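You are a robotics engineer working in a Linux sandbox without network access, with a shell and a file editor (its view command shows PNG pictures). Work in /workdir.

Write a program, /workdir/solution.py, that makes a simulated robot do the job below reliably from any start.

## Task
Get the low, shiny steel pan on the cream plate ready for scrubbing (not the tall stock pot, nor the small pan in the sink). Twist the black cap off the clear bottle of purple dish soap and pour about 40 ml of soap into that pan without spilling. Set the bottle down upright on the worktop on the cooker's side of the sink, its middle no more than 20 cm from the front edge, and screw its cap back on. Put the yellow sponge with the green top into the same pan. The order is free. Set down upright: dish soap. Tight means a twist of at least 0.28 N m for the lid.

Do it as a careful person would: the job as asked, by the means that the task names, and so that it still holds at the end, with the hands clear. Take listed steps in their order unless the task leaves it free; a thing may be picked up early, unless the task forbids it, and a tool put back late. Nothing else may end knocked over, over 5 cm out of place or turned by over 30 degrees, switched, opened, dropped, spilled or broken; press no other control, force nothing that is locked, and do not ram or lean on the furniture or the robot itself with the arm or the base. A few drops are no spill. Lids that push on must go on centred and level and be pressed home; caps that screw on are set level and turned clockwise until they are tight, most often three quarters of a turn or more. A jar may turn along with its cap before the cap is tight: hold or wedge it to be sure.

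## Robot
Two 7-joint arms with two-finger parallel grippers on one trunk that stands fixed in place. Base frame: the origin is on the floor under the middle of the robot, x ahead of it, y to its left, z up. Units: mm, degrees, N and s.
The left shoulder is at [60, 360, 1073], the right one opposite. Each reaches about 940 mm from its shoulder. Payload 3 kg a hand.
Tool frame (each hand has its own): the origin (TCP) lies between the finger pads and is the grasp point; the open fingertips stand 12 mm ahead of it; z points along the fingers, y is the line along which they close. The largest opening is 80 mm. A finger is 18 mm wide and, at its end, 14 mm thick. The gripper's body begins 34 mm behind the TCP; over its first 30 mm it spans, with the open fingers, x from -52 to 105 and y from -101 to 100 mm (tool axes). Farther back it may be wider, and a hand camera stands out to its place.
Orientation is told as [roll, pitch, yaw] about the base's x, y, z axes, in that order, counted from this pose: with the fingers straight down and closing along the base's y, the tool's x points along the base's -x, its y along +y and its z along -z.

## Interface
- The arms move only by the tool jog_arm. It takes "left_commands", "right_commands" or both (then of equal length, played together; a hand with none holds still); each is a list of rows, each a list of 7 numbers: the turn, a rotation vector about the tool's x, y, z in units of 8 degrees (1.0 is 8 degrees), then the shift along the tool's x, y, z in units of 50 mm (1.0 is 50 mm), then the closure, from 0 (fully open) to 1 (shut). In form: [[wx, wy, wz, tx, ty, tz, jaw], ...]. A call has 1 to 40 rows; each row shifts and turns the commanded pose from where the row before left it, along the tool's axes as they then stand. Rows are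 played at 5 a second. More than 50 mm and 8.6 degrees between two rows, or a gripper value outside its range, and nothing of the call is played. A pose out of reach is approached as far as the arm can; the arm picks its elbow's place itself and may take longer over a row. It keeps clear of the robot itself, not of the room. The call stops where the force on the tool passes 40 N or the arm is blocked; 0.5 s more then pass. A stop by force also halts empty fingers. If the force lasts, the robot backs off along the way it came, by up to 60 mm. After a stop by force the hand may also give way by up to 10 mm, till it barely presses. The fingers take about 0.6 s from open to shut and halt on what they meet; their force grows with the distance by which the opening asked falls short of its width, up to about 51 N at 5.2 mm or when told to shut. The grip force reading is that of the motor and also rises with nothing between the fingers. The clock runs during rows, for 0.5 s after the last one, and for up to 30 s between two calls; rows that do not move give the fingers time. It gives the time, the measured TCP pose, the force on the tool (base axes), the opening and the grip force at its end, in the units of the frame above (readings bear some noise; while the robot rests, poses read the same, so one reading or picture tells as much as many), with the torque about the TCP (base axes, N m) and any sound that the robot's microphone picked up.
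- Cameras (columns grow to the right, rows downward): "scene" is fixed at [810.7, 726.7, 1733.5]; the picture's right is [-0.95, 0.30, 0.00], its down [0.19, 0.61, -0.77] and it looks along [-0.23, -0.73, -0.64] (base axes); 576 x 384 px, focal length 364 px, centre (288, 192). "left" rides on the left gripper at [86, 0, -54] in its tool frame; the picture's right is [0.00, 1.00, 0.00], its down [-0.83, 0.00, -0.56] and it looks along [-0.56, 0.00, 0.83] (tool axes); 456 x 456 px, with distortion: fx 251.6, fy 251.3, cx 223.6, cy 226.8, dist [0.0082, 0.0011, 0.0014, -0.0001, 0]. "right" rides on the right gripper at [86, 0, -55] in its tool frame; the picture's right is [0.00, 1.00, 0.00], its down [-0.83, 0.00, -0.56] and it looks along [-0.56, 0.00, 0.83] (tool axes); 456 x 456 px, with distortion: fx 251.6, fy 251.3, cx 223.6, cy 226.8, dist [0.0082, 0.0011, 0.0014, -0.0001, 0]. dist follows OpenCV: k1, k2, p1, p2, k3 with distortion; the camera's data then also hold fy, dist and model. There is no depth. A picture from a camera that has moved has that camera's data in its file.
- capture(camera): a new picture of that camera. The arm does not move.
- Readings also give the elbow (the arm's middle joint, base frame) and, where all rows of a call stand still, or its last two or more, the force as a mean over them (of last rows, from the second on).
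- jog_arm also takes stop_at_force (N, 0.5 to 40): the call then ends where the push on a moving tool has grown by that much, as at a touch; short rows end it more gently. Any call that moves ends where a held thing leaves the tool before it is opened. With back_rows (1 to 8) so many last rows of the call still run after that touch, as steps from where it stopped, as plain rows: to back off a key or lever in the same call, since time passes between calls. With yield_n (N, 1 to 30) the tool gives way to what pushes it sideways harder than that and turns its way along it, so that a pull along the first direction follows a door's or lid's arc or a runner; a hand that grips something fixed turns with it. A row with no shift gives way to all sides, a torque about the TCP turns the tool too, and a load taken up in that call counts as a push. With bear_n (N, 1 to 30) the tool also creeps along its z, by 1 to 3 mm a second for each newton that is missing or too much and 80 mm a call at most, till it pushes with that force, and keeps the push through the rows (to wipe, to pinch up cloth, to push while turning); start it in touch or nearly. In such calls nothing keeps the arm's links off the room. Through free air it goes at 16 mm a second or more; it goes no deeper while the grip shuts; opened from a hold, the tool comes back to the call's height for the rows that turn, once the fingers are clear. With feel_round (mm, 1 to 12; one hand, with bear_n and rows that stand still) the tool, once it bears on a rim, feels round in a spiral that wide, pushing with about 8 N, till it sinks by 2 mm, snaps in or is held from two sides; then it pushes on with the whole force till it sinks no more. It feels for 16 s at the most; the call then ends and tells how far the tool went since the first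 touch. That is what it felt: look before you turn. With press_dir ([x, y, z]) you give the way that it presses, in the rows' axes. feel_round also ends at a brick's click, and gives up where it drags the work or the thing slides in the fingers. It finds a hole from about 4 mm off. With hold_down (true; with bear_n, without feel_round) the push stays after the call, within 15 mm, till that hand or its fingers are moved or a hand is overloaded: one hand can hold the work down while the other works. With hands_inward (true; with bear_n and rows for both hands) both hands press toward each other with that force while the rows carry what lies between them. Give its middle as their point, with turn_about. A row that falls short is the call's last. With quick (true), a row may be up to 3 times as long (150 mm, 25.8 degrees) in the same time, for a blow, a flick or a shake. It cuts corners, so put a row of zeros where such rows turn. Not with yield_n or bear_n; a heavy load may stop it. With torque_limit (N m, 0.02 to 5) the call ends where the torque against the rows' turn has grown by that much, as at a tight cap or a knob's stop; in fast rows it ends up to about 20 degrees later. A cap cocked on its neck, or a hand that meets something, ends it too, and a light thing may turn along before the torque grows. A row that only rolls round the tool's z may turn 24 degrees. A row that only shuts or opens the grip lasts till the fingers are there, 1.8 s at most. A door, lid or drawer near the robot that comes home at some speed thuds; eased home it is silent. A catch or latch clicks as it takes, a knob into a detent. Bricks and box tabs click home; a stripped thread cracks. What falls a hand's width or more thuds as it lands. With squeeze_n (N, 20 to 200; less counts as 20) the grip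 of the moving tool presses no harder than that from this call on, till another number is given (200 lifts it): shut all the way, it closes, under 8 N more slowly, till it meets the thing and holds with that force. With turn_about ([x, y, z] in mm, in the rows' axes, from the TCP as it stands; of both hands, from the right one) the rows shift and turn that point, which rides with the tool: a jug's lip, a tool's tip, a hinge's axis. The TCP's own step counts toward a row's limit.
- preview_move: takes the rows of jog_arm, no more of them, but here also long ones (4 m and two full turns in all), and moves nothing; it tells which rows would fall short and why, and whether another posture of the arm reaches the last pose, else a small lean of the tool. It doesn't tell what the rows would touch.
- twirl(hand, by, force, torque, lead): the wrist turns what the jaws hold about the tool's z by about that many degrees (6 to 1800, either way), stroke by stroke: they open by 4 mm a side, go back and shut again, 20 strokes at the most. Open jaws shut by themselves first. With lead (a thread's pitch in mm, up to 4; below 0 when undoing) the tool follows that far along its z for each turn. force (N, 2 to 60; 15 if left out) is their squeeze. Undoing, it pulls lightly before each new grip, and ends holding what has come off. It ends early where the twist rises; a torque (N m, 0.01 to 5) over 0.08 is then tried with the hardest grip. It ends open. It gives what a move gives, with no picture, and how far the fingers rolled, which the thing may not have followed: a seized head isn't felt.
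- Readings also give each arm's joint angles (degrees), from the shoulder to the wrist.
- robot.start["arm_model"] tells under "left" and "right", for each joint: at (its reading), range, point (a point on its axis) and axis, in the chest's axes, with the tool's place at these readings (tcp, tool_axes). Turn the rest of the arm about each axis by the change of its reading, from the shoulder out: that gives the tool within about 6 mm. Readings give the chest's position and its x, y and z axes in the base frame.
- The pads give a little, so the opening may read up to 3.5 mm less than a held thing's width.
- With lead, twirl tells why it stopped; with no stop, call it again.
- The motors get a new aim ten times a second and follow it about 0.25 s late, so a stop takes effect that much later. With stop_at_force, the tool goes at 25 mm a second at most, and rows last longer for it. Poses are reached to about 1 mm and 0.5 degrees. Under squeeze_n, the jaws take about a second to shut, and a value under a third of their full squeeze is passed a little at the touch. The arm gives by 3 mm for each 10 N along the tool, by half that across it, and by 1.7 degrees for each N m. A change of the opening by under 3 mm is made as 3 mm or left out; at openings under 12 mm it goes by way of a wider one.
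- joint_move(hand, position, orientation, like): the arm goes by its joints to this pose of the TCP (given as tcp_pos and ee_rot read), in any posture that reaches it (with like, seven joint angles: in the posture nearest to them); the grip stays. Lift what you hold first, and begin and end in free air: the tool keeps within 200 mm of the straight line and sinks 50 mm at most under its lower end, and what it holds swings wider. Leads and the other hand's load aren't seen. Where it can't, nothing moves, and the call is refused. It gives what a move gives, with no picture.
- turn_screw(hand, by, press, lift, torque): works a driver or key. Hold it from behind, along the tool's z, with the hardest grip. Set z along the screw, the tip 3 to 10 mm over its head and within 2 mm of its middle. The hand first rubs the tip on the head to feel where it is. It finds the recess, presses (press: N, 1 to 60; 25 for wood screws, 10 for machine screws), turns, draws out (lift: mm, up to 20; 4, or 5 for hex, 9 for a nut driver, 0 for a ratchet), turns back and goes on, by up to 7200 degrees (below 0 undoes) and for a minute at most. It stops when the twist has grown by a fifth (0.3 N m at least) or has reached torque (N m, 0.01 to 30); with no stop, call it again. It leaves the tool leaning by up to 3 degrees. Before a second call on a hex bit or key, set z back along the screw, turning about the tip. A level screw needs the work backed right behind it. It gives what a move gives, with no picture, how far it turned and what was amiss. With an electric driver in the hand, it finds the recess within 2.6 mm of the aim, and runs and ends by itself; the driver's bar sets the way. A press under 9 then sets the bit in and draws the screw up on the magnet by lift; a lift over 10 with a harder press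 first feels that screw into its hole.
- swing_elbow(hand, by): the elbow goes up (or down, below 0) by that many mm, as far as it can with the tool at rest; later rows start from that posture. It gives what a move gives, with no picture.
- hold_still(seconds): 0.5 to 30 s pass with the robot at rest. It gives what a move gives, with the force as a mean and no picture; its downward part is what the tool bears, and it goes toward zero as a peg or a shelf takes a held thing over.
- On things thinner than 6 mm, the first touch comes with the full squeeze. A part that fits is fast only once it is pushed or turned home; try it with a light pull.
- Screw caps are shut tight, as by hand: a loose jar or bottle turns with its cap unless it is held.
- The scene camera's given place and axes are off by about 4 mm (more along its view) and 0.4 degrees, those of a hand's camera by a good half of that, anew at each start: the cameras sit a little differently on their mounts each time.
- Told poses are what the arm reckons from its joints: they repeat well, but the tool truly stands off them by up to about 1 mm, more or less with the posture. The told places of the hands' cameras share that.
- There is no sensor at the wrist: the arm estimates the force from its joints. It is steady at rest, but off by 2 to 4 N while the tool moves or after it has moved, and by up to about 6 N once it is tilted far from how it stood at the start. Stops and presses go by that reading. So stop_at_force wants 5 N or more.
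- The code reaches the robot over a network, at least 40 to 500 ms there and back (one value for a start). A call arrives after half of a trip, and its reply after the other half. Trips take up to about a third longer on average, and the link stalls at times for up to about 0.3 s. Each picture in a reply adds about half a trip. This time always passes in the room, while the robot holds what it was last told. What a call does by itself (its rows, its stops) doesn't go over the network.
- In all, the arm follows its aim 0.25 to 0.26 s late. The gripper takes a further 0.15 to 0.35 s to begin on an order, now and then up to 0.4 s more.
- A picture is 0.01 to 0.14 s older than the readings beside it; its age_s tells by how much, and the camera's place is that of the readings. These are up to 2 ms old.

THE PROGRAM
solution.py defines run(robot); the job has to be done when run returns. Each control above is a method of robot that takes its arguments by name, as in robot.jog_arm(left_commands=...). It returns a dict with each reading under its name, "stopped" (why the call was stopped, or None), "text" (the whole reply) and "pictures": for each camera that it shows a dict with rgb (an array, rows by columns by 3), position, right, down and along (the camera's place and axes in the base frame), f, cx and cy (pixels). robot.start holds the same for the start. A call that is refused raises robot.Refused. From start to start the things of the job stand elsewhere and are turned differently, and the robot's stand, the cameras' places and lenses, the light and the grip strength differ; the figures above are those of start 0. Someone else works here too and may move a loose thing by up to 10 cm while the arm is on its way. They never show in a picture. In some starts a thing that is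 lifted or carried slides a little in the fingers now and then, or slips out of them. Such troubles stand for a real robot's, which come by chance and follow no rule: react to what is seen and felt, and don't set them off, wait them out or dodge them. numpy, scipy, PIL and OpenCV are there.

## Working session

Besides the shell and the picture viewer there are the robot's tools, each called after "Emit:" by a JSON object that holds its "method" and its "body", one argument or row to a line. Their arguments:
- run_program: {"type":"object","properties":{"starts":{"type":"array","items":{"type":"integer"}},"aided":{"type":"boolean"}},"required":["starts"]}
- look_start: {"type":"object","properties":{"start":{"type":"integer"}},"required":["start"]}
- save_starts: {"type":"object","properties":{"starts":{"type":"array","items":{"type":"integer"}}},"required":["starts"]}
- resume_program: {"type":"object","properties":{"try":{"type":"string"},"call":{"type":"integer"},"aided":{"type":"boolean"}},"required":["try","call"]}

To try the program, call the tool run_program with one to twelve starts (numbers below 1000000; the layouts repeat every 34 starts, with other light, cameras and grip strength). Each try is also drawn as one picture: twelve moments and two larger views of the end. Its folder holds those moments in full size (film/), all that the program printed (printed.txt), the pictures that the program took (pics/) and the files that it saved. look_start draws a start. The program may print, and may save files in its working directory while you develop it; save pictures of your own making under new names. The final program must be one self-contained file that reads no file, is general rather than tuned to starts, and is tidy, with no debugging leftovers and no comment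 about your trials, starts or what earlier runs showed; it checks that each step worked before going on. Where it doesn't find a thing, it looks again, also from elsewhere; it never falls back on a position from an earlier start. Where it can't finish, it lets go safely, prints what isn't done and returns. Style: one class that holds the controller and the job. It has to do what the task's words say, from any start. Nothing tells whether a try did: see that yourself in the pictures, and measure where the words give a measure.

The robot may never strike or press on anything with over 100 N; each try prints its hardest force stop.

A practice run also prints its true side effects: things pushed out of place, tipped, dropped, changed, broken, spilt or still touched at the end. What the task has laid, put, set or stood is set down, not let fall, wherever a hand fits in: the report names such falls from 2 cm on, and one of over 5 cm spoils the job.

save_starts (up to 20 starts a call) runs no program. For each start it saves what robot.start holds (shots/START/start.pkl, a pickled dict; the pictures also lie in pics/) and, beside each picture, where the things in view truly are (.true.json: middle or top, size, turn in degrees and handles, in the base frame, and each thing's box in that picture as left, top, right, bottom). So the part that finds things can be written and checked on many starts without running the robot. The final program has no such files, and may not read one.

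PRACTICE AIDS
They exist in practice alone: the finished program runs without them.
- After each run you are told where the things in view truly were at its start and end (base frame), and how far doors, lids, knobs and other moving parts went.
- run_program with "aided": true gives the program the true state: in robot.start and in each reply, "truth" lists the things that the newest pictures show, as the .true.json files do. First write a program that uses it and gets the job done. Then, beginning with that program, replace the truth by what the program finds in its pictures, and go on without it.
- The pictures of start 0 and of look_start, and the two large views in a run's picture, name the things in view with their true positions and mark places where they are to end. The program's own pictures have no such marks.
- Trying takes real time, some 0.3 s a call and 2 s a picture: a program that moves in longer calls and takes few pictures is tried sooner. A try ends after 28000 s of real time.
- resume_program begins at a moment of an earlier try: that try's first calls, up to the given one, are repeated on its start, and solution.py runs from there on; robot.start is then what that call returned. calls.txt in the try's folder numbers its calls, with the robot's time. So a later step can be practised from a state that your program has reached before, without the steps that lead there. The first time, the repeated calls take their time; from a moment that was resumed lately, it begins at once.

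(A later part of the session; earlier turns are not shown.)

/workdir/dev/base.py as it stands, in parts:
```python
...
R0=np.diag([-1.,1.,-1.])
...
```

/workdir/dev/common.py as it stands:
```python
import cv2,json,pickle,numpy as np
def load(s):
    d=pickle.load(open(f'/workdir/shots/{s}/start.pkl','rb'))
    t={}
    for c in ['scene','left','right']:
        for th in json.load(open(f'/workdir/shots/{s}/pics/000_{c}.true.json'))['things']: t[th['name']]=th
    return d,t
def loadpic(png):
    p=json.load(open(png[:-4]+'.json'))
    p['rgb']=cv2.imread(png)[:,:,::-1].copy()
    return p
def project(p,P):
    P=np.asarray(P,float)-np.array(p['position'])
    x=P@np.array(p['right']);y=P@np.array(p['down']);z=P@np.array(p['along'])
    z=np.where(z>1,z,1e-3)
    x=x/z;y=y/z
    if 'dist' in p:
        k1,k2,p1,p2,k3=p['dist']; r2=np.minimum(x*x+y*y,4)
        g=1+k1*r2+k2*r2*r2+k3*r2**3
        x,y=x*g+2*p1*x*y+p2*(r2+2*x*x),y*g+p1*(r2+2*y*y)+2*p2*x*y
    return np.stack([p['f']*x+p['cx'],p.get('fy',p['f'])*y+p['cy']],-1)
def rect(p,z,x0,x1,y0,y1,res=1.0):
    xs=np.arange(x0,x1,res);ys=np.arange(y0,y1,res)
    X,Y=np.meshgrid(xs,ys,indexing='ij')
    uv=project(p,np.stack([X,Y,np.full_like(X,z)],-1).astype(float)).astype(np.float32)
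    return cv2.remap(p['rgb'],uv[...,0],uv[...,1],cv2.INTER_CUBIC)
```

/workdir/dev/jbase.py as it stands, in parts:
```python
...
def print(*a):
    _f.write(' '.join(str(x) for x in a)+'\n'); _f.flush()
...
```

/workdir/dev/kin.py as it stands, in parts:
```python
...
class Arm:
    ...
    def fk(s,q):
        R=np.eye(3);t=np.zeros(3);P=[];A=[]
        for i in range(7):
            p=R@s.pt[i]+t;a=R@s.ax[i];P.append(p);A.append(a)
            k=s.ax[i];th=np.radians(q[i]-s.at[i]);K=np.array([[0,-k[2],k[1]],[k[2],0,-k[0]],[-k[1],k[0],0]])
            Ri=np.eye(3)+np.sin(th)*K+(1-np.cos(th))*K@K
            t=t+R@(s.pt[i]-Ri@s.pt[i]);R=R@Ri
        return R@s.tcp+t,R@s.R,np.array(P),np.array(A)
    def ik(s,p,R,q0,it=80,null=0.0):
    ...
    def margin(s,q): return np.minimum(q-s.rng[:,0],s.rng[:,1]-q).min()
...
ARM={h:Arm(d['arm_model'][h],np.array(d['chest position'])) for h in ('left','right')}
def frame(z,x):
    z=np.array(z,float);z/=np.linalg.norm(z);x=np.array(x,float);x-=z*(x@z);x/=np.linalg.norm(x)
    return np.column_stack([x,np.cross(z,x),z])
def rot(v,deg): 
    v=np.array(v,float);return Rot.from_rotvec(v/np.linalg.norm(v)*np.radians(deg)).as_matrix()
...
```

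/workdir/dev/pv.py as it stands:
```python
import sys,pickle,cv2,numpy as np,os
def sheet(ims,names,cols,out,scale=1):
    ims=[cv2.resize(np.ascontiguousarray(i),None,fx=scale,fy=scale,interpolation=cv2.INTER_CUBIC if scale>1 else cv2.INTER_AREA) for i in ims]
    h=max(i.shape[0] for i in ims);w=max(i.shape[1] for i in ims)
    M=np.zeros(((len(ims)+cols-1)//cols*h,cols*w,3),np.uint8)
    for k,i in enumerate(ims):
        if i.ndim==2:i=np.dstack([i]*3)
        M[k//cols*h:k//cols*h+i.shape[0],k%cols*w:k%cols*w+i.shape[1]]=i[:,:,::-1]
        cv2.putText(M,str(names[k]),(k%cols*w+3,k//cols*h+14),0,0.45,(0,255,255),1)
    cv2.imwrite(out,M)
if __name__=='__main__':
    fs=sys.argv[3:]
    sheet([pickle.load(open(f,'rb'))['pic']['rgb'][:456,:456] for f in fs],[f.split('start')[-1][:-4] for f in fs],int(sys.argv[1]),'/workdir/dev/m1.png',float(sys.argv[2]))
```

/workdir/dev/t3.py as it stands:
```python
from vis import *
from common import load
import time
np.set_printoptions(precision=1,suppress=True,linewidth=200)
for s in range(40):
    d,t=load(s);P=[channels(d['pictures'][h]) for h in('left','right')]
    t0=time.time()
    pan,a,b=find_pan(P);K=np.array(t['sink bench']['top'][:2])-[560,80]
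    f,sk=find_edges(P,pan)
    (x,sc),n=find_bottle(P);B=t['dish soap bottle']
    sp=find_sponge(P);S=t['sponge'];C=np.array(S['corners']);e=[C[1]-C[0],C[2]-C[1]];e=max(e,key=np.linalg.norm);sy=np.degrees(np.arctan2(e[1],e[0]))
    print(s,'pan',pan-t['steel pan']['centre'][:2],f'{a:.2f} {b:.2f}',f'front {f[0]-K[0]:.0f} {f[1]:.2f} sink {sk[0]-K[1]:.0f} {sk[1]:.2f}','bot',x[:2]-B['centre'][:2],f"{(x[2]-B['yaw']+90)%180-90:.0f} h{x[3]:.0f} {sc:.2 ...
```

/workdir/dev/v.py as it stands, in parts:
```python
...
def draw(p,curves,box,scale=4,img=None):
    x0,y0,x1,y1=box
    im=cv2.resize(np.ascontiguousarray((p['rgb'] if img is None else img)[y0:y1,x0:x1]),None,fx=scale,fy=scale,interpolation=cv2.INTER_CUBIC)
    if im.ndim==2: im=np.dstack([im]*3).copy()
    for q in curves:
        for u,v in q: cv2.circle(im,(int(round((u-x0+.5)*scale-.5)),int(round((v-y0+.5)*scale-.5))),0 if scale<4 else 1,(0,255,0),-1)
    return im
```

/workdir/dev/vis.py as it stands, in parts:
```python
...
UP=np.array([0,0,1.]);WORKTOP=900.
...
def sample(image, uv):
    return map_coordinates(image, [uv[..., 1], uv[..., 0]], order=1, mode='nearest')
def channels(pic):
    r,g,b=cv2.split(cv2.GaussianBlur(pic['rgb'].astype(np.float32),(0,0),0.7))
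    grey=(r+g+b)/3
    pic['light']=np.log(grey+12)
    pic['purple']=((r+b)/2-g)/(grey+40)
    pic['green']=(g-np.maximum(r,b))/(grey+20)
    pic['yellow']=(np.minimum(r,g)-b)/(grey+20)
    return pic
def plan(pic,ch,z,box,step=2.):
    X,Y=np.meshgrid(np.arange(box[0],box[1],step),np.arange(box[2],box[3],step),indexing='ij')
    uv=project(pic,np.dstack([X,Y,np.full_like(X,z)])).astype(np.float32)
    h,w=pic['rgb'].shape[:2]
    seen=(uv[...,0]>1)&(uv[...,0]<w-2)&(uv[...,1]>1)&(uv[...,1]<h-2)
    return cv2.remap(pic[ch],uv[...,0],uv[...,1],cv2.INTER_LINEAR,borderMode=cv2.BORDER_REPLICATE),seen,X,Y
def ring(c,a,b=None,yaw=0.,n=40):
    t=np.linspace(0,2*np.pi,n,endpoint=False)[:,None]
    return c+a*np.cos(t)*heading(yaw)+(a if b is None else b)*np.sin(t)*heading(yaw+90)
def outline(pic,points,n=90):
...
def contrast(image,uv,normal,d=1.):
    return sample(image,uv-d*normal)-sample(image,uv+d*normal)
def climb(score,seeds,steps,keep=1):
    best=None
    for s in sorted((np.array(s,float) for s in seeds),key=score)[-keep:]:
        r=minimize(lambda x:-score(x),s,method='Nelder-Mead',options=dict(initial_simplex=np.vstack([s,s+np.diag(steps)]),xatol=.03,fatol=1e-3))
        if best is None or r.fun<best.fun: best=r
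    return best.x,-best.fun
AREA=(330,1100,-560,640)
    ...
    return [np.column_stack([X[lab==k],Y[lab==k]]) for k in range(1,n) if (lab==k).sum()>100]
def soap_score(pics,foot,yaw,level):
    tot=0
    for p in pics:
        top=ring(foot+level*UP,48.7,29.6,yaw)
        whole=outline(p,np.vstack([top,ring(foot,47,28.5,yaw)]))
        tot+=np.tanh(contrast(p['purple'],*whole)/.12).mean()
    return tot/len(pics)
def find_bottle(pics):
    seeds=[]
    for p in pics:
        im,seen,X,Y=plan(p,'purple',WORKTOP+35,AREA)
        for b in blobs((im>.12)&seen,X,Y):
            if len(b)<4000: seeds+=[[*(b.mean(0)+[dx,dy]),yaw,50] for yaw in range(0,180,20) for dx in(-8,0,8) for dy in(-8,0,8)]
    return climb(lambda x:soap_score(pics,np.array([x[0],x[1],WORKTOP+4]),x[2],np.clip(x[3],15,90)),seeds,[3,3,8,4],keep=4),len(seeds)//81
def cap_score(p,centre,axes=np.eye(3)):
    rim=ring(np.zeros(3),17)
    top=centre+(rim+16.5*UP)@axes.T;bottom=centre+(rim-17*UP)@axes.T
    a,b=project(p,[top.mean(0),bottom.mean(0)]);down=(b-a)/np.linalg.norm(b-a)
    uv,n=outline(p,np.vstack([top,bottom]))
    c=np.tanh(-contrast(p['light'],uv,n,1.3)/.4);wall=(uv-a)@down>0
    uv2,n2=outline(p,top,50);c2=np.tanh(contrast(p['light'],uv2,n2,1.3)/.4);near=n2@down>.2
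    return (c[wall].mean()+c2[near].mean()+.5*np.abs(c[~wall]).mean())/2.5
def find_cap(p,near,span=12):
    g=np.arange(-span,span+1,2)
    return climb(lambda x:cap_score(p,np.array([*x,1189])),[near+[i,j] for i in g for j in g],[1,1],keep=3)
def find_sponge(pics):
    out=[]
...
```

View /workdir/dev/m1.png

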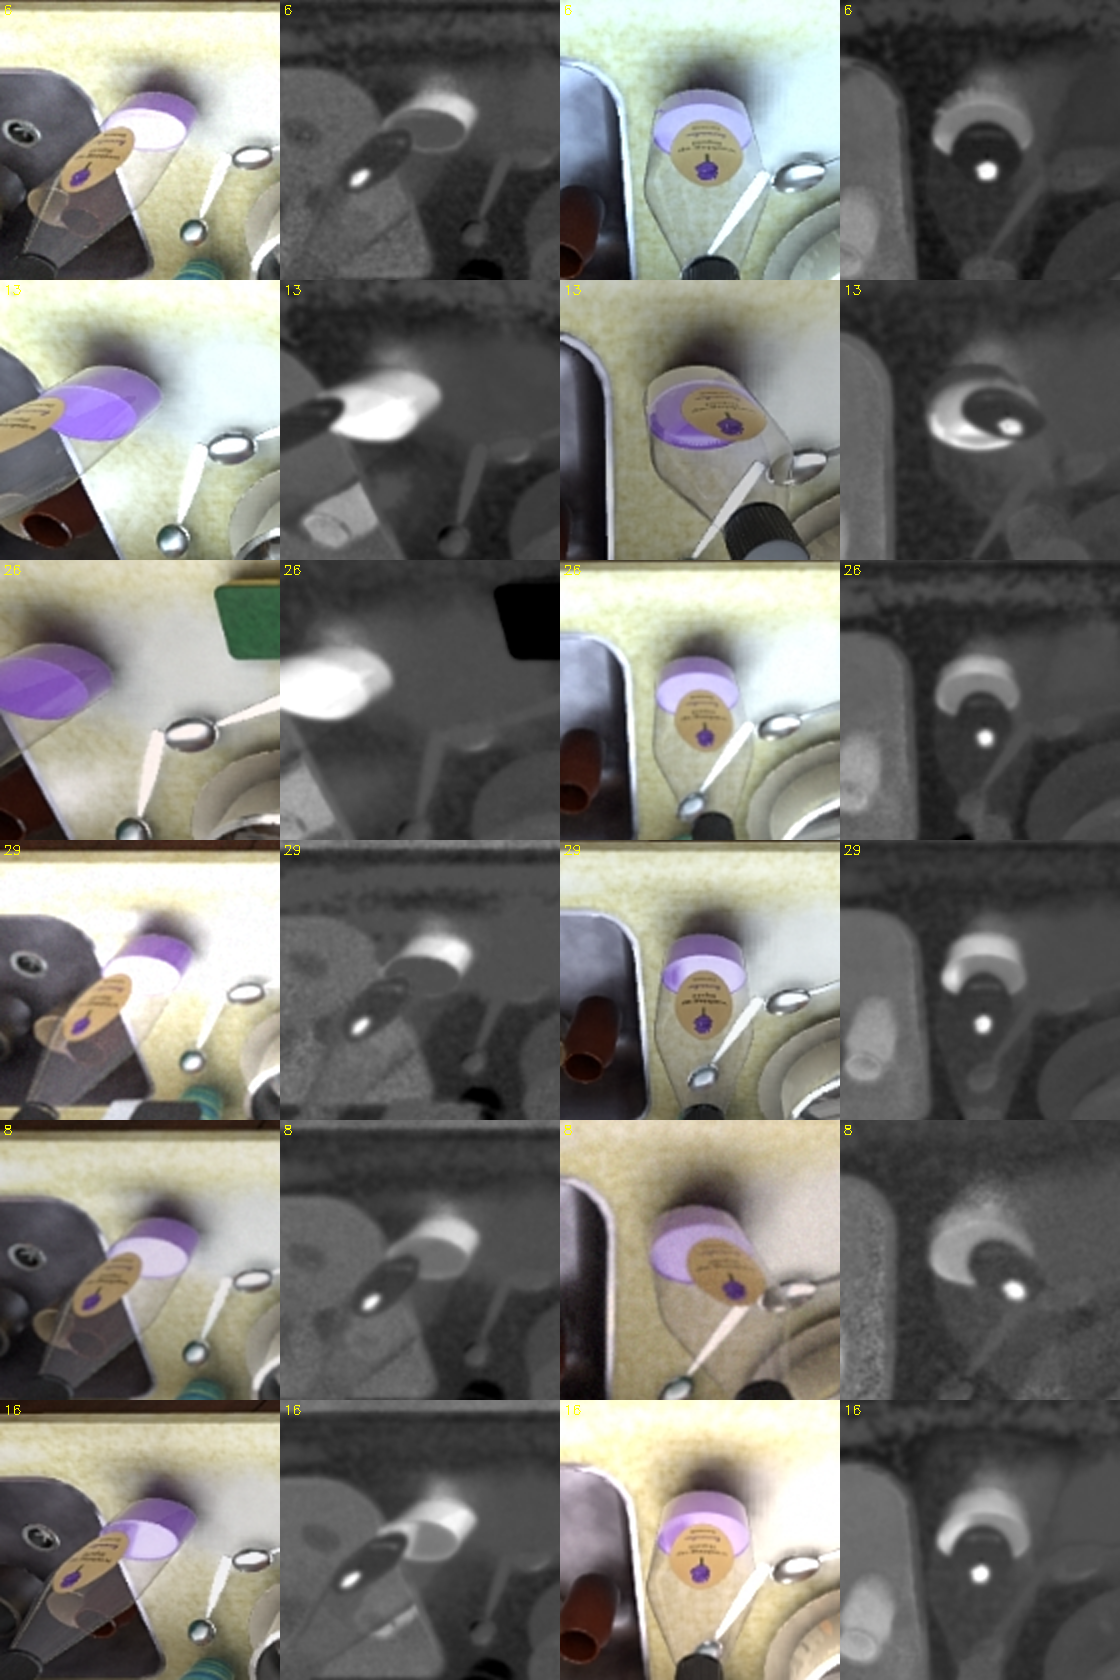

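```bash
cd /workdir/dev; python - <<'E'
import re
s=open('vis.py').read()
s=s.replace("pic['purple']=((r+b)/2-g)/(grey+40)","pic['purple']=(.3*r+.7*b-g)/(grey+60)")
a=s.index('def soap_score');b=s.index('def cap_score')
s=s[:a]+'''def soap_score(pics,foot,yaw,level):
    tot=0
    for p in pics:
        top=ring(foot+level*UP,48.7,29.6,yaw)
        whole=outline(p,np.vstack([top,ring(foot,47,28.5,yaw)]))
        face=outline(p,top)
        tot+=np.tanh(contrast(p['purple'],*whole)/.1).mean()+.5*np.tanh(np.abs(contrast(p['purple'],*face))/.1).mean()
    return tot/len(pics)/1.5
def find_bottle(pics,box=AREA):
    tot=0
    for p in pics:
        im,seen,X,Y=plan(p,'purple',WORKTOP+30,box,4.)
        tot=tot+(cv2.GaussianBlur(im,(0,0),4)-cv2.GaussianBlur(im,(0,0),14))*seen
    seeds=[];g=range(-24,25,8)
    for k in range(3):
        i=np.unravel_index(tot.argmax(),tot.shape)
        seeds+=[[X[i]+dx,Y[i]+dy,yaw,50] for yaw in range(0,180,30) for dx in g for dy in g]
        tot[np.hypot(X-X[i],Y-Y[i])<70]=-1
    return climb(lambda x:soap_score(pics,np.array([x[0],x[1],WORKTOP+4]),x[2],np.clip(x[3],15,90)),seeds,[3,3,8,4],keep=8),3
def find_yaw(p,xy):
    return climb(lambda x:soap_score([p],np.array([*(xy+np.clip(x[:2],-5,5)),WORKTOP+4]),x[2],np.clip(x[3],15,90)),[[0,0,yaw,h] for yaw in range(0,180,10) for h in range(35,70,5)],[2,2,5,3],keep=4)
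def collar_score(p,c):
    uv,n=outline(p,ring(c,14.7))
    L=p['light'];mid=sample(L,uv)
    return np.tanh((np.minimum(sample(L,uv+4*n),sample(L,uv-4*n))-mid)/.4).mean()
'''+s[b:]
open('vis.py','w').write(s)
E
python t3.py | sed 's/.*bot/bot/; s/ sp .*\]//' | paste - - 
cat > t5.py <<'E'
from vis import *
from v import draw,sheet,L
np.set_printoptions(precision=1,suppress=True,linewidth=200)
ims=[];nms=[]
for s in [1,2,3,4,5,8,14,34]:
    o=f'{s}'
    for tag in ['cap0','cap1','placed']:
        d=L(f'009_start{s}',tag);p=channels(d['pic']);c=np.array(d['truth']['lid']['centre'])
        x,sc=find_cap(p,c[:2]+[5,-3]);y,s2=find_yaw(p,x)
        (xb,sb),_=find_bottle([p])
        o+=f" | {x-c[:2]} {sc:.2f} yaw {(y[2]-d['truth']['dish soap bottle']['yaw']+90)%180-90:.1f} h{y[3]:.0f} {s2:.2f} fb {xb[:2]-c[:2]} {sb:.2f}"
    print(o);o=''
    for tag in ['neck','neck2']:
        d=L(f'009_start{s}',tag);p=channels(d['pic']);c=np.array(d['truth']['dish soap bottle']['centre'])
        g=np.arange(-14,15,1.5)
        x,sc=climb(lambda x:collar_score(p,np.array([*x,1170])),[c[:2]+[i,j] for i in g for j in g],[1,1])
        R=Rotation.from_euler('xyz',d['last']['right_ee_rot'],degrees=True).as_matrix()@np.diag([-1,1,-1.]);tcp=np.array(d['last']['right_tcp_pos'])
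        ax=lambda t:R@Rotation.from_euler('y',180+t,degrees=True).as_matrix()
        g=range(-6,7,3)
        y,s2=climb(lambda x:cap_score(p,tcp+R@x[:3],ax(x[3])),[[i,j,k,0] for i in g for j in g for k in g],[1,1,1,2],keep=3)
        o+=f"    {tag} {x-c[:2]} {sc:.2f} cap {y} {s2:.2f} true {R.T@(d['truth']['lid']['centre']-tcp)}"
        rim=ring(np.zeros(3),17);cc=tcp+R@y[:3];A=ax(y[3])
        ims.append(draw(p,[outline(p,ring(np.array([*x,1170]),14.7))[0],outline(p,np.vstack([cc+(rim+16.5*UP)@A.T,cc+(rim-17*UP)@A.T]))[0],outline(p,cc+(rim+16.5*UP)@A.T)[0]],(150,180,310,420),2.5));nms.append(s)
    print(o)
sheet(ims[:8],nms,4,'m1.png')
E
python t5.py
```

```text
bot [-1.6 -2.6] 1 h52 0.53 n3 1.0s	bot [-1.  -2.7] 1 h41 0.62 n3 0.9s
bot [ 0.7 -0.5] -1 h46 0.60 n3 0.9s	bot [-0.2 -0.5] -1 h50 0.52 n3 0.9s
bot [-1.5  0.2] -3 h48 0.62 n3 0.9s	bot [-0.1 -0.3] -1 h56 0.56 n3 0.9s
bot [-5.3  0.3] -0 h48 0.41 n3 0.9s	bot [-0.6  0.3] 3 h44 0.57 n3 0.9s
bot [0.1 2.5] -0 h52 0.40 n3 1.0s	bot [ 0.9 -4.3] 3 h41 0.63 n3 0.9s
bot [-5.4  0.8] 0 h45 0.53 n3 0.9s	bot [-3.1  1.4] 1 h51 0.61 n3 0.9s
bot [ 1.3 -4.4] -1 h49 0.47 n3 0.9s	bot [1.2 3.7] 11 h44 0.57 n3 1.0s
bot [ 0.8 -1.9] -1 h47 0.53 n3 0.9s	bot [ 0.3 -1.6] 3 h47 0.53 n3 1.0s
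bot [2.6 3. ] 0 h53 0.44 n3 1.0s	bot [-2.  -1.4] -4 h48 0.47 n3 1.0s
bot [2.8 1.2] 1 h47 0.53 n3 1.0s	bot [-0.3 -2. ] 1 h37 0.47 n3 1.0s
bot [ 0.7 -2. ] 2 h46 0.61 n3 1.0s	bot [ 0.5 -1.2] 2 h42 0.57 n3 1.0s
bot [ 1.1 -0.6] -1 h57 0.58 n3 0.9s	bot [2.8 0. ] -0 h53 0.66 n3 1.0s
bot [-3.4 -0.2] 1 h60 0.46 n3 1.1s	bot [ 0.4 -4.2] -3 h49 0.70 n3 0.9s
bot [ 2.5 -6.5] 13 h26 0.49 n3 1.0s	bot [-1.4  3.4] 4 h57 0.53 n3 0.9s
bot [ 2.3 -3.2] 4 h54 0.42 n3 0.9s	bot [-4.7  1.1] 0 h59 0.44 n3 1.0s
bot [-0.4  1.6] 2 h45 0.52 n3 0.9s	bot [-0.8  0.5] 3 h50 0.53 n3 0.9s
bot [ 0.9 -2.7] -0 h46 0.50 n3 0.9s	bot [-3.3 -0.6] -1 h53 0.47 n3 1.0s
bot [-3.4  1.9] 1 h57 0.49 n3 0.9s	bot [-2.8 -2.4] 1 h41 0.62 n3 0.9s
bot [-3.7  2.3] 3 h55 0.58 n3 1.0s	bot [-1.2 -0.7] -2 h54 0.43 n3 1.0s
bot [-3.5  1.4] -2 h55 0.64 n3 0.9s	bot [ 0.9 -0.5] -4 h50 0.42 n3 0.9s
1 | [-4.4 -4.2] 0.44 yaw 0.5 h48 0.65 fb [-5.5 -2.8] 0.65 | [-1.7 -3.4] 0.40 yaw 0.6 h49 0.62 fb [-5.5 -2.4] 0.62 | [-0.8 -4.3] 0.59 yaw -5.3 h31 0.61 fb [ 4.4 -5.1] 0.61
    neck [-3.5 -5.3] 0.64 cap [ 1.9 -4.3  1.5  1.6] 0.72 true [-0.1  0.3  1.6]    neck2 [-3.5 -5.5] 0.67 cap [ 1.7 -4.1  1.5  1.4] 0.73 true [-0.5 -0.4  0.6]
2 | [ 0.3 -1.2] 0.57 yaw -0.3 h52 0.63 fb [-4.5  1. ] 0.63 | [ 1.8 -2.1] 0.48 yaw 8.1 h31 0.56 fb [-5.   2.1] 0.61 | [9.1 0. ] 0.43 yaw -6.7 h33 0.62 fb [ 5.1 -2.8] 0.62
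    neck [-1.7 -1. ] 0.57 cap [ 3.1 -0.2 -3.3  1.4] 0.72 true [-0.2 -1.   1.7]    neck2 [-2.7 -1.7] 0.53 cap [ 2.2 -0.5 -3.2  1.4] 0.72 true [-0.2 -0.4  1.6]
3 | [ 1.7 -2.4] 0.53 yaw -0.5 h59 0.63 fb [-3.5 -1.9] 0.63 | [ 2.  -2.2] 0.52 yaw -0.4 h59 0.61 fb [-2.8 -2.2] 0.61 | [ 3.6 -0.9] 0.72 yaw 0.1 h57 0.34 fb [-1.3 -2.2] 0.34
    neck [-0.2 -2.3] 0.63 cap [-1.5 -1.7  2.   1.2] 0.72 true [-0.4  0.1  2.5]    neck2 [-1.6 -1.8] 0.65 cap [-1.6 -1.8  2.1  1.1] 0.73 true [-0.6  0.2  2.9]
4 | [-0.5 -0.8] 0.55 yaw -0.0 h57 0.66 fb [-0.9 -4.3] 0.66 | [-0.6 -0.2] 0.56 yaw 0.3 h56 0.62 fb [-1.  -4.2] 0.62 | [4.1 0.2] 0.56 yaw -13.5 h38 0.26 fb [ 276.5 -141.8] 0.27
    neck [-3. -1.] 0.60 cap [ 2.  -0.3 -0.1  0.9] 0.70 true [ 0.4 -0.4  1.5]    neck2 [-2.8 -1.4] 0.61 cap [ 2.4  0.1 -0.1  1.3] 0.69 true [-0.4 -0.   2. ]
5 | [ 3.5 -1.4] 0.59 yaw 0.3 h62 0.65 fb [ 1.4 -1.6] 0.65 | [ 3.6 -1.4] 0.61 yaw 0.2 h61 0.62 fb [ 1.5 -1.6] 0.62 | [ 4.2 -0.3] 0.70 yaw 0.1 h57 0.33 fb [ 33.  -15.4] 0.25
    neck [ 1.5 -0.6] 0.61 cap [-2.2 -0.7  2.9  1.5] 0.75 true [1.1 0.8 3.1]    neck2 [ 1.3 -0.7] 0.64 cap [-2.1 -0.9  2.9  1.6] 0.76 true [0.8 0.9 2.9]
8 | [-2.   0.1] 0.54 yaw -0.4 h56 0.61 fb [-4.8  0.3] 0.61 | [-1.1  0.4] 0.60 yaw -1.1 h56 0.60 fb [-4.4  0.5] 0.60 | [-0.3  0.3] 0.70 yaw 7.1 h43 0.28 fb [ 28.3 -11.8] 0.26
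    neck [-4.4 -0.9] 0.60 cap [2.3 1.  3.2 1.1] 0.69 true [0.7 1.1 2.3]    neck2 [-4.3 -0.7] 0.63 cap [0.9 0.7 3.6 1.1] 0.71 true [0.3 0.5 3.1]
14 | [ 1.4 -3.1] 0.40 yaw 0.4 h53 0.61 fb [-1.1 -1.1] 0.61 | [ 1.1 -3.5] 0.41 yaw 0.7 h51 0.60 fb [412.3   1.8] 0.34 | [ 3.  -0.5] 0.74 yaw -6.2 h38 0.32 fb [ 273.1 -142.8] 0.28
    neck [ 0.4 -1.6] 0.66 cap [-2.2 -1.4  2.   0.8] 0.74 true [-0.6 -0.1  2.4]    neck2 [ 0.3 -1.3] 0.67 cap [-2.  -1.2  1.8  1. ] 0.73 true [-0.5  0.1  1.8]
34 | [3.3 0.9] 0.56 yaw 5.9 h51 0.58 fb [-4.4  0.7] 0.63 | [4.4 0.6] 0.58 yaw 1.6 h44 0.57 fb [2.5 3.2] 0.57 | [10.3  1.2] 0.47 yaw -27.6 h54 0.19 fb [ 7.6 -5.3] 0.35
    neck [0.3 0.4] 0.59 cap [ 0.6  1.2 -2.8  2.5] 0.71 true [-0.8  0.1  1.5]    neck2 [-1.   0.2] 0.57 cap [ 0.3  0.9 -2.1  2.5] 0.72 true [-0.1  0.2  2.5]
```

View /workdir/dev/m1.png

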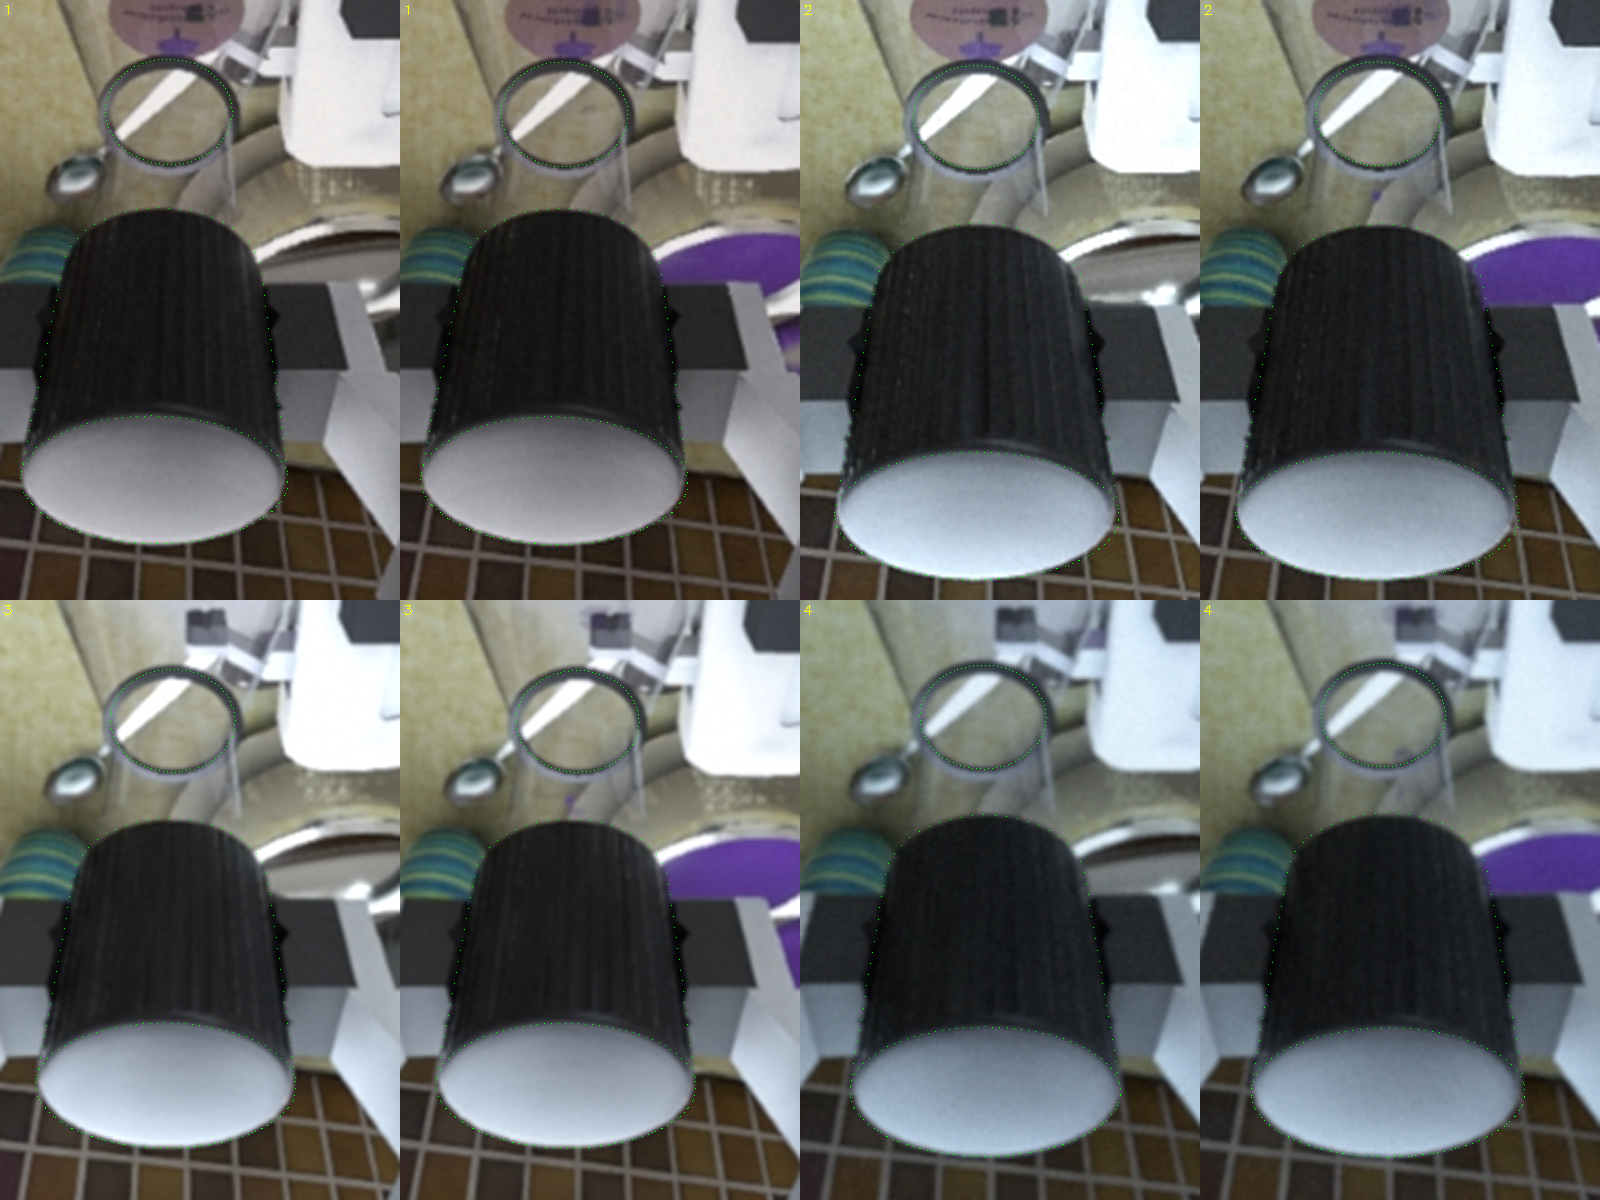

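```bash
cd /workdir/dev; cat > t6.py <<'E'
from kin import *
np.set_printoptions(precision=0,suppress=True,linewidth=200)
UP=np.array([0,0,1.]);R0=np.diag([-1.,1,-1])
def hd(y): return np.array([np.cos(np.radians(y)),np.sin(np.radians(y)),0])
def aim(yaw,t): return frame(np.sin(np.radians(t))*hd(yaw)-np.cos(np.radians(t))*UP,hd(yaw)*np.cos(np.radians(t))+UP*np.sin(np.radians(t)))
def track(h,q,way):
    a=ARM[h];m=99;p,R=a.fk(q)[:2]
    for p1,R1 in way:
        w=Rot.from_matrix(R.T@R1).as_rotvec()
        for t in np.linspace(0,1,12)[1:]:
            q,e=a.ik(p+(p1-p)*t,R@Rot.from_rotvec(w*t).as_matrix(),q,it=25,null=.1);m=min(m,a.margin(q))
        p,R=p1,R1
    return q,e,m
for dx,dy in [(0,-50),(0,50),(100,-50),(100,50)]:
    K=np.array([dx,dy,0.]);P=np.array([792,36,0])+K;W=np.array([535,-184,0])+K
    q0,_=ARM['right'].ik(W+[0,0,1236],rot(UP,15)@R0,[10,-8,11,110,0,78,6],null=.1)
    for yaw in (50,65):
        Rw=aim(yaw,41);pw=P-160*hd(yaw)+[0,0,1068]
        q,e,m=track('right',q0,[(W+[60,-130,1240],rot(UP,-50)@R0),(pw+[0,0,100],Rw),(pw,Rw)])
        print(dx,dy,'watch',yaw,q,round(e),round(m),'elbow',ARM['right'].fk(q)[2][3],'wrist',ARM['right'].fk(q)[2][4])
    z=hd(-75);q,e=ARM['left'].ik(W+[0,0,1048]-16.5*z,frame(z,-UP),[20,10,10,130,125,60,-150],null=.1);print('   side',q,round(e))
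    az=np.degrees(np.arctan2(P[1]-360,P[0]-60))
    for t in (10,20,25,30,35):
        q,e=ARM['left'].ik(P-13*hd(az)+[0,0,990],aim(az,t),[10,30,10,60,0,70,-180],null=.1);q2,e2=ARM['left'].ik(P-13*hd(az)+[0,0,1090],aim(az,t),q,null=.1);print('   sponge',t,q,round(e),round(e2))
E
python t6.py
```

```text
0 -50 watch 50 [ 24.  10.  -5. 117.  53.  26. 106.] 0 0 elbow [ 186. -313. 1370.] wrist [ 525. -200. 1208.]
0 -50 watch 65 [ 19.  16.  -8. 105.  53.  44.  92.] 0 15 elbow [ 222. -316. 1353.] wrist [ 586. -247. 1222.]
   side [  29.   25.   19.  108.  138.   46. -157.] 0
   sponge 10 [  16.   52.   20.   57.  -17.   64. -174.] 0 0
   sponge 20 [  13.   44.   20.   73.  -19.   45. -171.] 0 0
   sponge 25 [  12.   42.   20.   79.  -21.   37. -169.] 0 0
   sponge 30 [  11.   41.   20.   84.  -22.   29. -167.] 0 0
   sponge 35 [  12.   40.   18.   87.  -25.   21. -164.] 0 0
0 50 watch 50 [ 84.  33. -67. 107.  79.  42. 105.] 0 0 elbow [ 156. -172. 1322.] wrist [ 526.  -99. 1209.]
0 50 watch 65 [ 37.  22. -18.  99.  56.  41.  99.] 0 6 elbow [ 228. -267. 1337.] wrist [ 584. -154. 1216.]
   side [  23.   15.   15.  124.  133.   56. -154.] 0
   sponge 10 [   7.   41.   20.   76.  -15.   56. -173.] 0 0
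   sponge 20 [   5.   36.   20.   87.  -17.   39. -170.] 0 0
   sponge 25 [   4.   34.   19.   92.  -19.   31. -169.] 0 0
   sponge 30 [   4.   33.   18.   96.  -21.   23. -167.] 0 0
   sponge 35 [   5.   33.   17.   99.  -24.   15. -164.] 0 0
100 -50 watch 50 [ 48.  32. -42.  92.  68.  45. 103.] 0 0 elbow [ 247. -233. 1308.] wrist [ 627. -197. 1211.]
100 -50 watch 65 [ 29.  38. -28.  77.  62.  59.  95.] 0 12 elbow [ 298. -272. 1279.] wrist [ 685. -250. 1220.]
   side [  25.   37.   19.   90.  125.   43. -148.] 0
   sponge 10 [  24.   65.    1.   31.   -1.   73. -180.] 65 85
   sponge 20 [  24.   61.    0.   42.   -0.   57. -180.] 37 54
   sponge 25 [  24.   77.    1.   14.   -1.   64. -180.] 20 36
   sponge 30 [  24.   65.    0.   39.   -1.   46. -180.] 6 20
   sponge 35 [  17.   63.   16.   46.  -19.   38. -173.] 0 2
100 50 watch 50 [ 63.  47. -59.  84.  81.  51. 110.] 0 0 elbow [ 239. -160. 1259.] wrist [ 624. -105. 1204.]
100 50 watch 65 [ 39.  44. -34.  70.  66.  57. 102.] 0 4 elbow [ 299. -228. 1252.] wrist [ 683. -158. 1212.]
   side [  19.   27.   15.  106.  123.   53. -146.] 0
   sponge 10 [  18.   62.    1.   37.   -1.   71. -180.] 31 52
   sponge 20 [  12.   62.   14.   40.  -14.   59. -176.] 0 20
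   sponge 25 [   9.   56.   16.   54.  -17.   47. -173.] 0 0
   sponge 30 [   8.   53.   17.   62.  -19.   37. -171.] 0 0
   sponge 35 [   7.   51.   17.   68.  -21.   29. -169.] 0 0
```

```bash
cd /workdir/dev; cat > t7.py <<'E'
from kin import *
import itertools
np.set_printoptions(precision=0,suppress=True,linewidth=200)
UP=np.array([0,0,1.]);R0=np.diag([-1.,1,-1])
def hd(y): return np.array([np.cos(np.radians(y)),np.sin(np.radians(y)),0])
def aim(yaw,t): return frame(np.sin(np.radians(t))*hd(yaw)-np.cos(np.radians(t))*UP,hd(yaw)*np.cos(np.radians(t))+UP*np.sin(np.radians(t)))
cam=np.array([86,0,-55.]);A=np.array([[0,1,0],[-.83,0,-.56],[-.56,0,.83]])
hand=np.array([[x,y,z] for x,y,z in [(17,0,17),(-17,0,17),(0,30,12),(0,-30,12),(-30,101,-34),(30,101,-34),(-30,-101,-34),(30,-101,-34),(-30,101,-100),(30,101,-100),(-30,-101,-100),(30,-101,-100),(-52,0,-34),(105,25,-34),(105,-25,-34),(105,0,-80)]],float)
res=[]
t=np.linspace(0,6.28,16);floor=np.column_stack([75*np.cos(t),75*np.sin(t),0*t])
for az,el,D in itertools.product((225,235,245,255),(55,60,65),(290,340)):
  C=D*(np.cos(np.radians(el))*hd(az)+np.sin(np.radians(el))*UP)
  for yaw,tilt,roll in itertools.product((20,35,50,65),(25,35,45,55),(-90,-60,-30,0,30,60,90,120,150)):
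    R=aim(yaw,tilt)@rot(UP,roll);p=C-R@cam
    d=(floor-C)@R@A.T;u=251*d[:,0]/d[:,2]+226;v=251*d[:,1]/d[:,2]+226
    if u.min()<10 or u.max()>446 or v.min()<10 or v.max()>250: continue
    H=p+hand@R.T
    clear=((H-[-15,0,0])@hd(-75)).min()
    if clear<65 or H[:,2].min()<115: continue
    res.append((az,el,D,yaw,tilt,roll,clear,p,R))
print(len(res))
out=[]
for r in res:
    m=[]
    for dx,dy in [(100,50),(0,-50)]:
        P=np.array([792+dx,36+dy,918.])
        q,e=ARM['right'].ik(P+r[7],r[8],[25,20,0,100,30,40,np.clip(90+r[5] if r[5]<=0 else r[5]-270,-190,100)],it=50,null=.1)
        m.append((ARM['right'].margin(q) if e<1 else -1,q))
        if m[-1][0]<10:break
    out.append((min(k[0] for k in m),r[:7],r[7],[k[1] for k in m]))
out.sort(key=lambda o:-o[0])
for el in (55,60,65):
    for o in [o for o in out if o[1][1]==el][:8]: print(round(o[0]),np.array(o[1]),o[2],*o[3])
E
time python t7.py
```

```text
156
66 [235.  55. 340.  50.  55. -60. 100.] [ -42. -192.  212.] [16. 33. -0. 78. 58. 33. 45.] [  9.  12.   0. 107.  69.  35.  28.]
64 [225.  55. 340.  65.  55. -60.  72.] [ -62. -151.  212.] [13. 35.  3. 73. 57. 46. 38.] [  8.  13.   2. 105.  66.  47.  23.]
64 [225.  55. 340.  65.  45. -60.  71.] [ -67. -162.  209.] [17. 35. -2. 71. 46. 51. 48.] [ 11.  12.  -2. 104.  52.  48.  33.]
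62 [225.  55. 340.  50.  55. -60.  72.] [ -68. -170.  212.] [17. 29.  1. 84. 59. 30. 45.] [ 11.   8.   1. 112.  71.  32.  28.]
61 [225.  55. 340.  50.  45. -60.  74.] [ -75. -179.  209.] [22. 29. -6. 83. 45. 37. 58.] [ 15.   7.  -4. 112.  53.  34.  43.]
60 [225.  55. 340.  65.  35. -60.  70.] [ -72. -173.  209.] [19. 37. -6. 66. 36. 58. 56.] [ 15.  12.  -6. 102.  39.  52.  43.]
59 [235.  55. 340.  65.  55. -60. 100.] [ -36. -173.  212.] [12. 40.  2. 65. 56. 50. 40.] [ 6. 17.  1. 99. 65. 50. 23.]
58 [225.  55. 340.  65.  55. -30.  66.] [ -98. -154.  186.] [13. 29.  4. 86. 62. 41. 61.] [  8.   8.   2. 114.  70.  45.  47.]
62 [235.  60. 340.  50.  55. -60.  84.] [ -27. -172.  228.] [18. 37. -2. 70. 54. 35. 51.] [ 11.  14.   0. 103.  66.  35.  33.]
57 [235.  60. 340.  50.  45. -60.  86.] [ -35. -181.  225.] [21. 37. -8. 68. 43. 43. 62.] [ 15.  13.  -5. 102.  50.  38.  47.]
55 [235.  60. 290.  50.  55. -60.  67.] [ -13. -151.  184.] [18. 44. -1. 66. 55. 33. 50.] [ 10.  19.   3. 101.  70.  31.  29.]
52 [235.  60. 340.  65.  55. -30.  78.] [ -58. -155.  202.] [14. 36.  2. 73. 58. 46. 67.] [  7.  14.   2. 104.  67.  47.  52.]
51 [245.  60. 290.  65.  55. -30.  80.] [ -21. -147.  159.] [14. 48.  2. 60. 57. 47. 68.] [ 6. 23.  3. 98. 68. 46. 50.]
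50 [245.  60. 340.  65.  55. -30.  99.] [ -32. -170.  202.] [13. 42.  1. 64. 57. 50. 69.] [ 6. 18.  1. 99. 65. 50. 53.]
49 [235.  60. 340.  65.  55. -60.  84.] [ -21. -152.  228.] [13. 46.  2. 55. 52. 52. 45.] [ 7. 19.  1. 94. 63. 50. 27.]
45 [235.  60. 340.  50.  55. -30.  76.] [ -63. -165.  202.] [19. 31. -0. 83. 61. 30. 74.] [ 11.  10.   1. 111.  72.  31.  57.]
51 [235.  65. 340.  50.  45. -60.  69.] [ -20. -159.  239.] [21. 43. -9. 57. 41. 47. 68.] [16. 16. -5. 97. 47. 39. 51.]
38 [245.  65. 340.  50.  55. -30.  77.] [ -26. -156.  216.] [20. 39. -4. 69. 56. 34. 81.] [ 12.  15.   1. 103.  68.  33.  62.]
36 [245.  65. 340.  65.  45. -30.  80.] [ -28. -161.  217.] [17. 47. -5. 51. 45. 58. 83.] [12. 19. -4. 94. 51. 52. 66.]
35 [255.  65. 340.  50.  55. -30.  92.] [  -3. -165.  216.] [19. 44. -5. 60. 55. 38. 84.] [11. 19. -0. 98. 66. 35. 63.]
32 [255.  65. 340.  65.  55. -30.  93.] [   3. -155.  216.] [13. 57.  0. 38. 50. 56. 80.] [ 7. 24.  1. 89. 62. 51. 58.]
29 [235.  65. 340.  65.  55. -60.  67.] [  -6. -131.  241.] [14. 56.  2. 35. 47. 57. 54.] [ 9. 22.  1. 89. 61. 50. 31.]
28 [245.  65. 290.  65.  35. -30.  66.] [ -25. -156.  175.] [18. 56. -8. 39. 36. 66. 91.] [17. 23. -8. 92. 41. 52. 73.]
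28 [245.  65. 340.  65.  35. -30.  82.] [ -34. -175.  220.] [17. 51. -9. 40. 36. 69. 91.] [16. 19. -9. 91. 39. 56. 75.]
real	0m3.241s
user	0m3.381s
sys	0m0.041s
```

```bash
cd /workdir/dev; python - <<'E'
from v import *
from common import load,rect
ims=[];nms=[]
for s,cam in [(2,'left'),(1,'left'),(3,'left'),(0,'scene'),(1,'scene'),(14,'scene')]:
  for z in (1140,1170):
    d,t=load(s);c=t['steel pan']['centre']
    im=rect(d['pictures'][cam],z,c[0]-250,c[0]+250,c[1]-100,c[1]+550,1.5).copy()
    for k in range(-2,3):
        for j in range(-1,6): cv2.drawMarker(im,(int((100+j*100)/1.5),int((250+k*100)/1.5)),(255,0,0),cv2.MARKER_CROSS,6)
    ims.append(im);nms.append(f'{s}{cam}{z}')
sheet(ims,nms,4,'m1.png',1)
E
```

```text
(no output)
```

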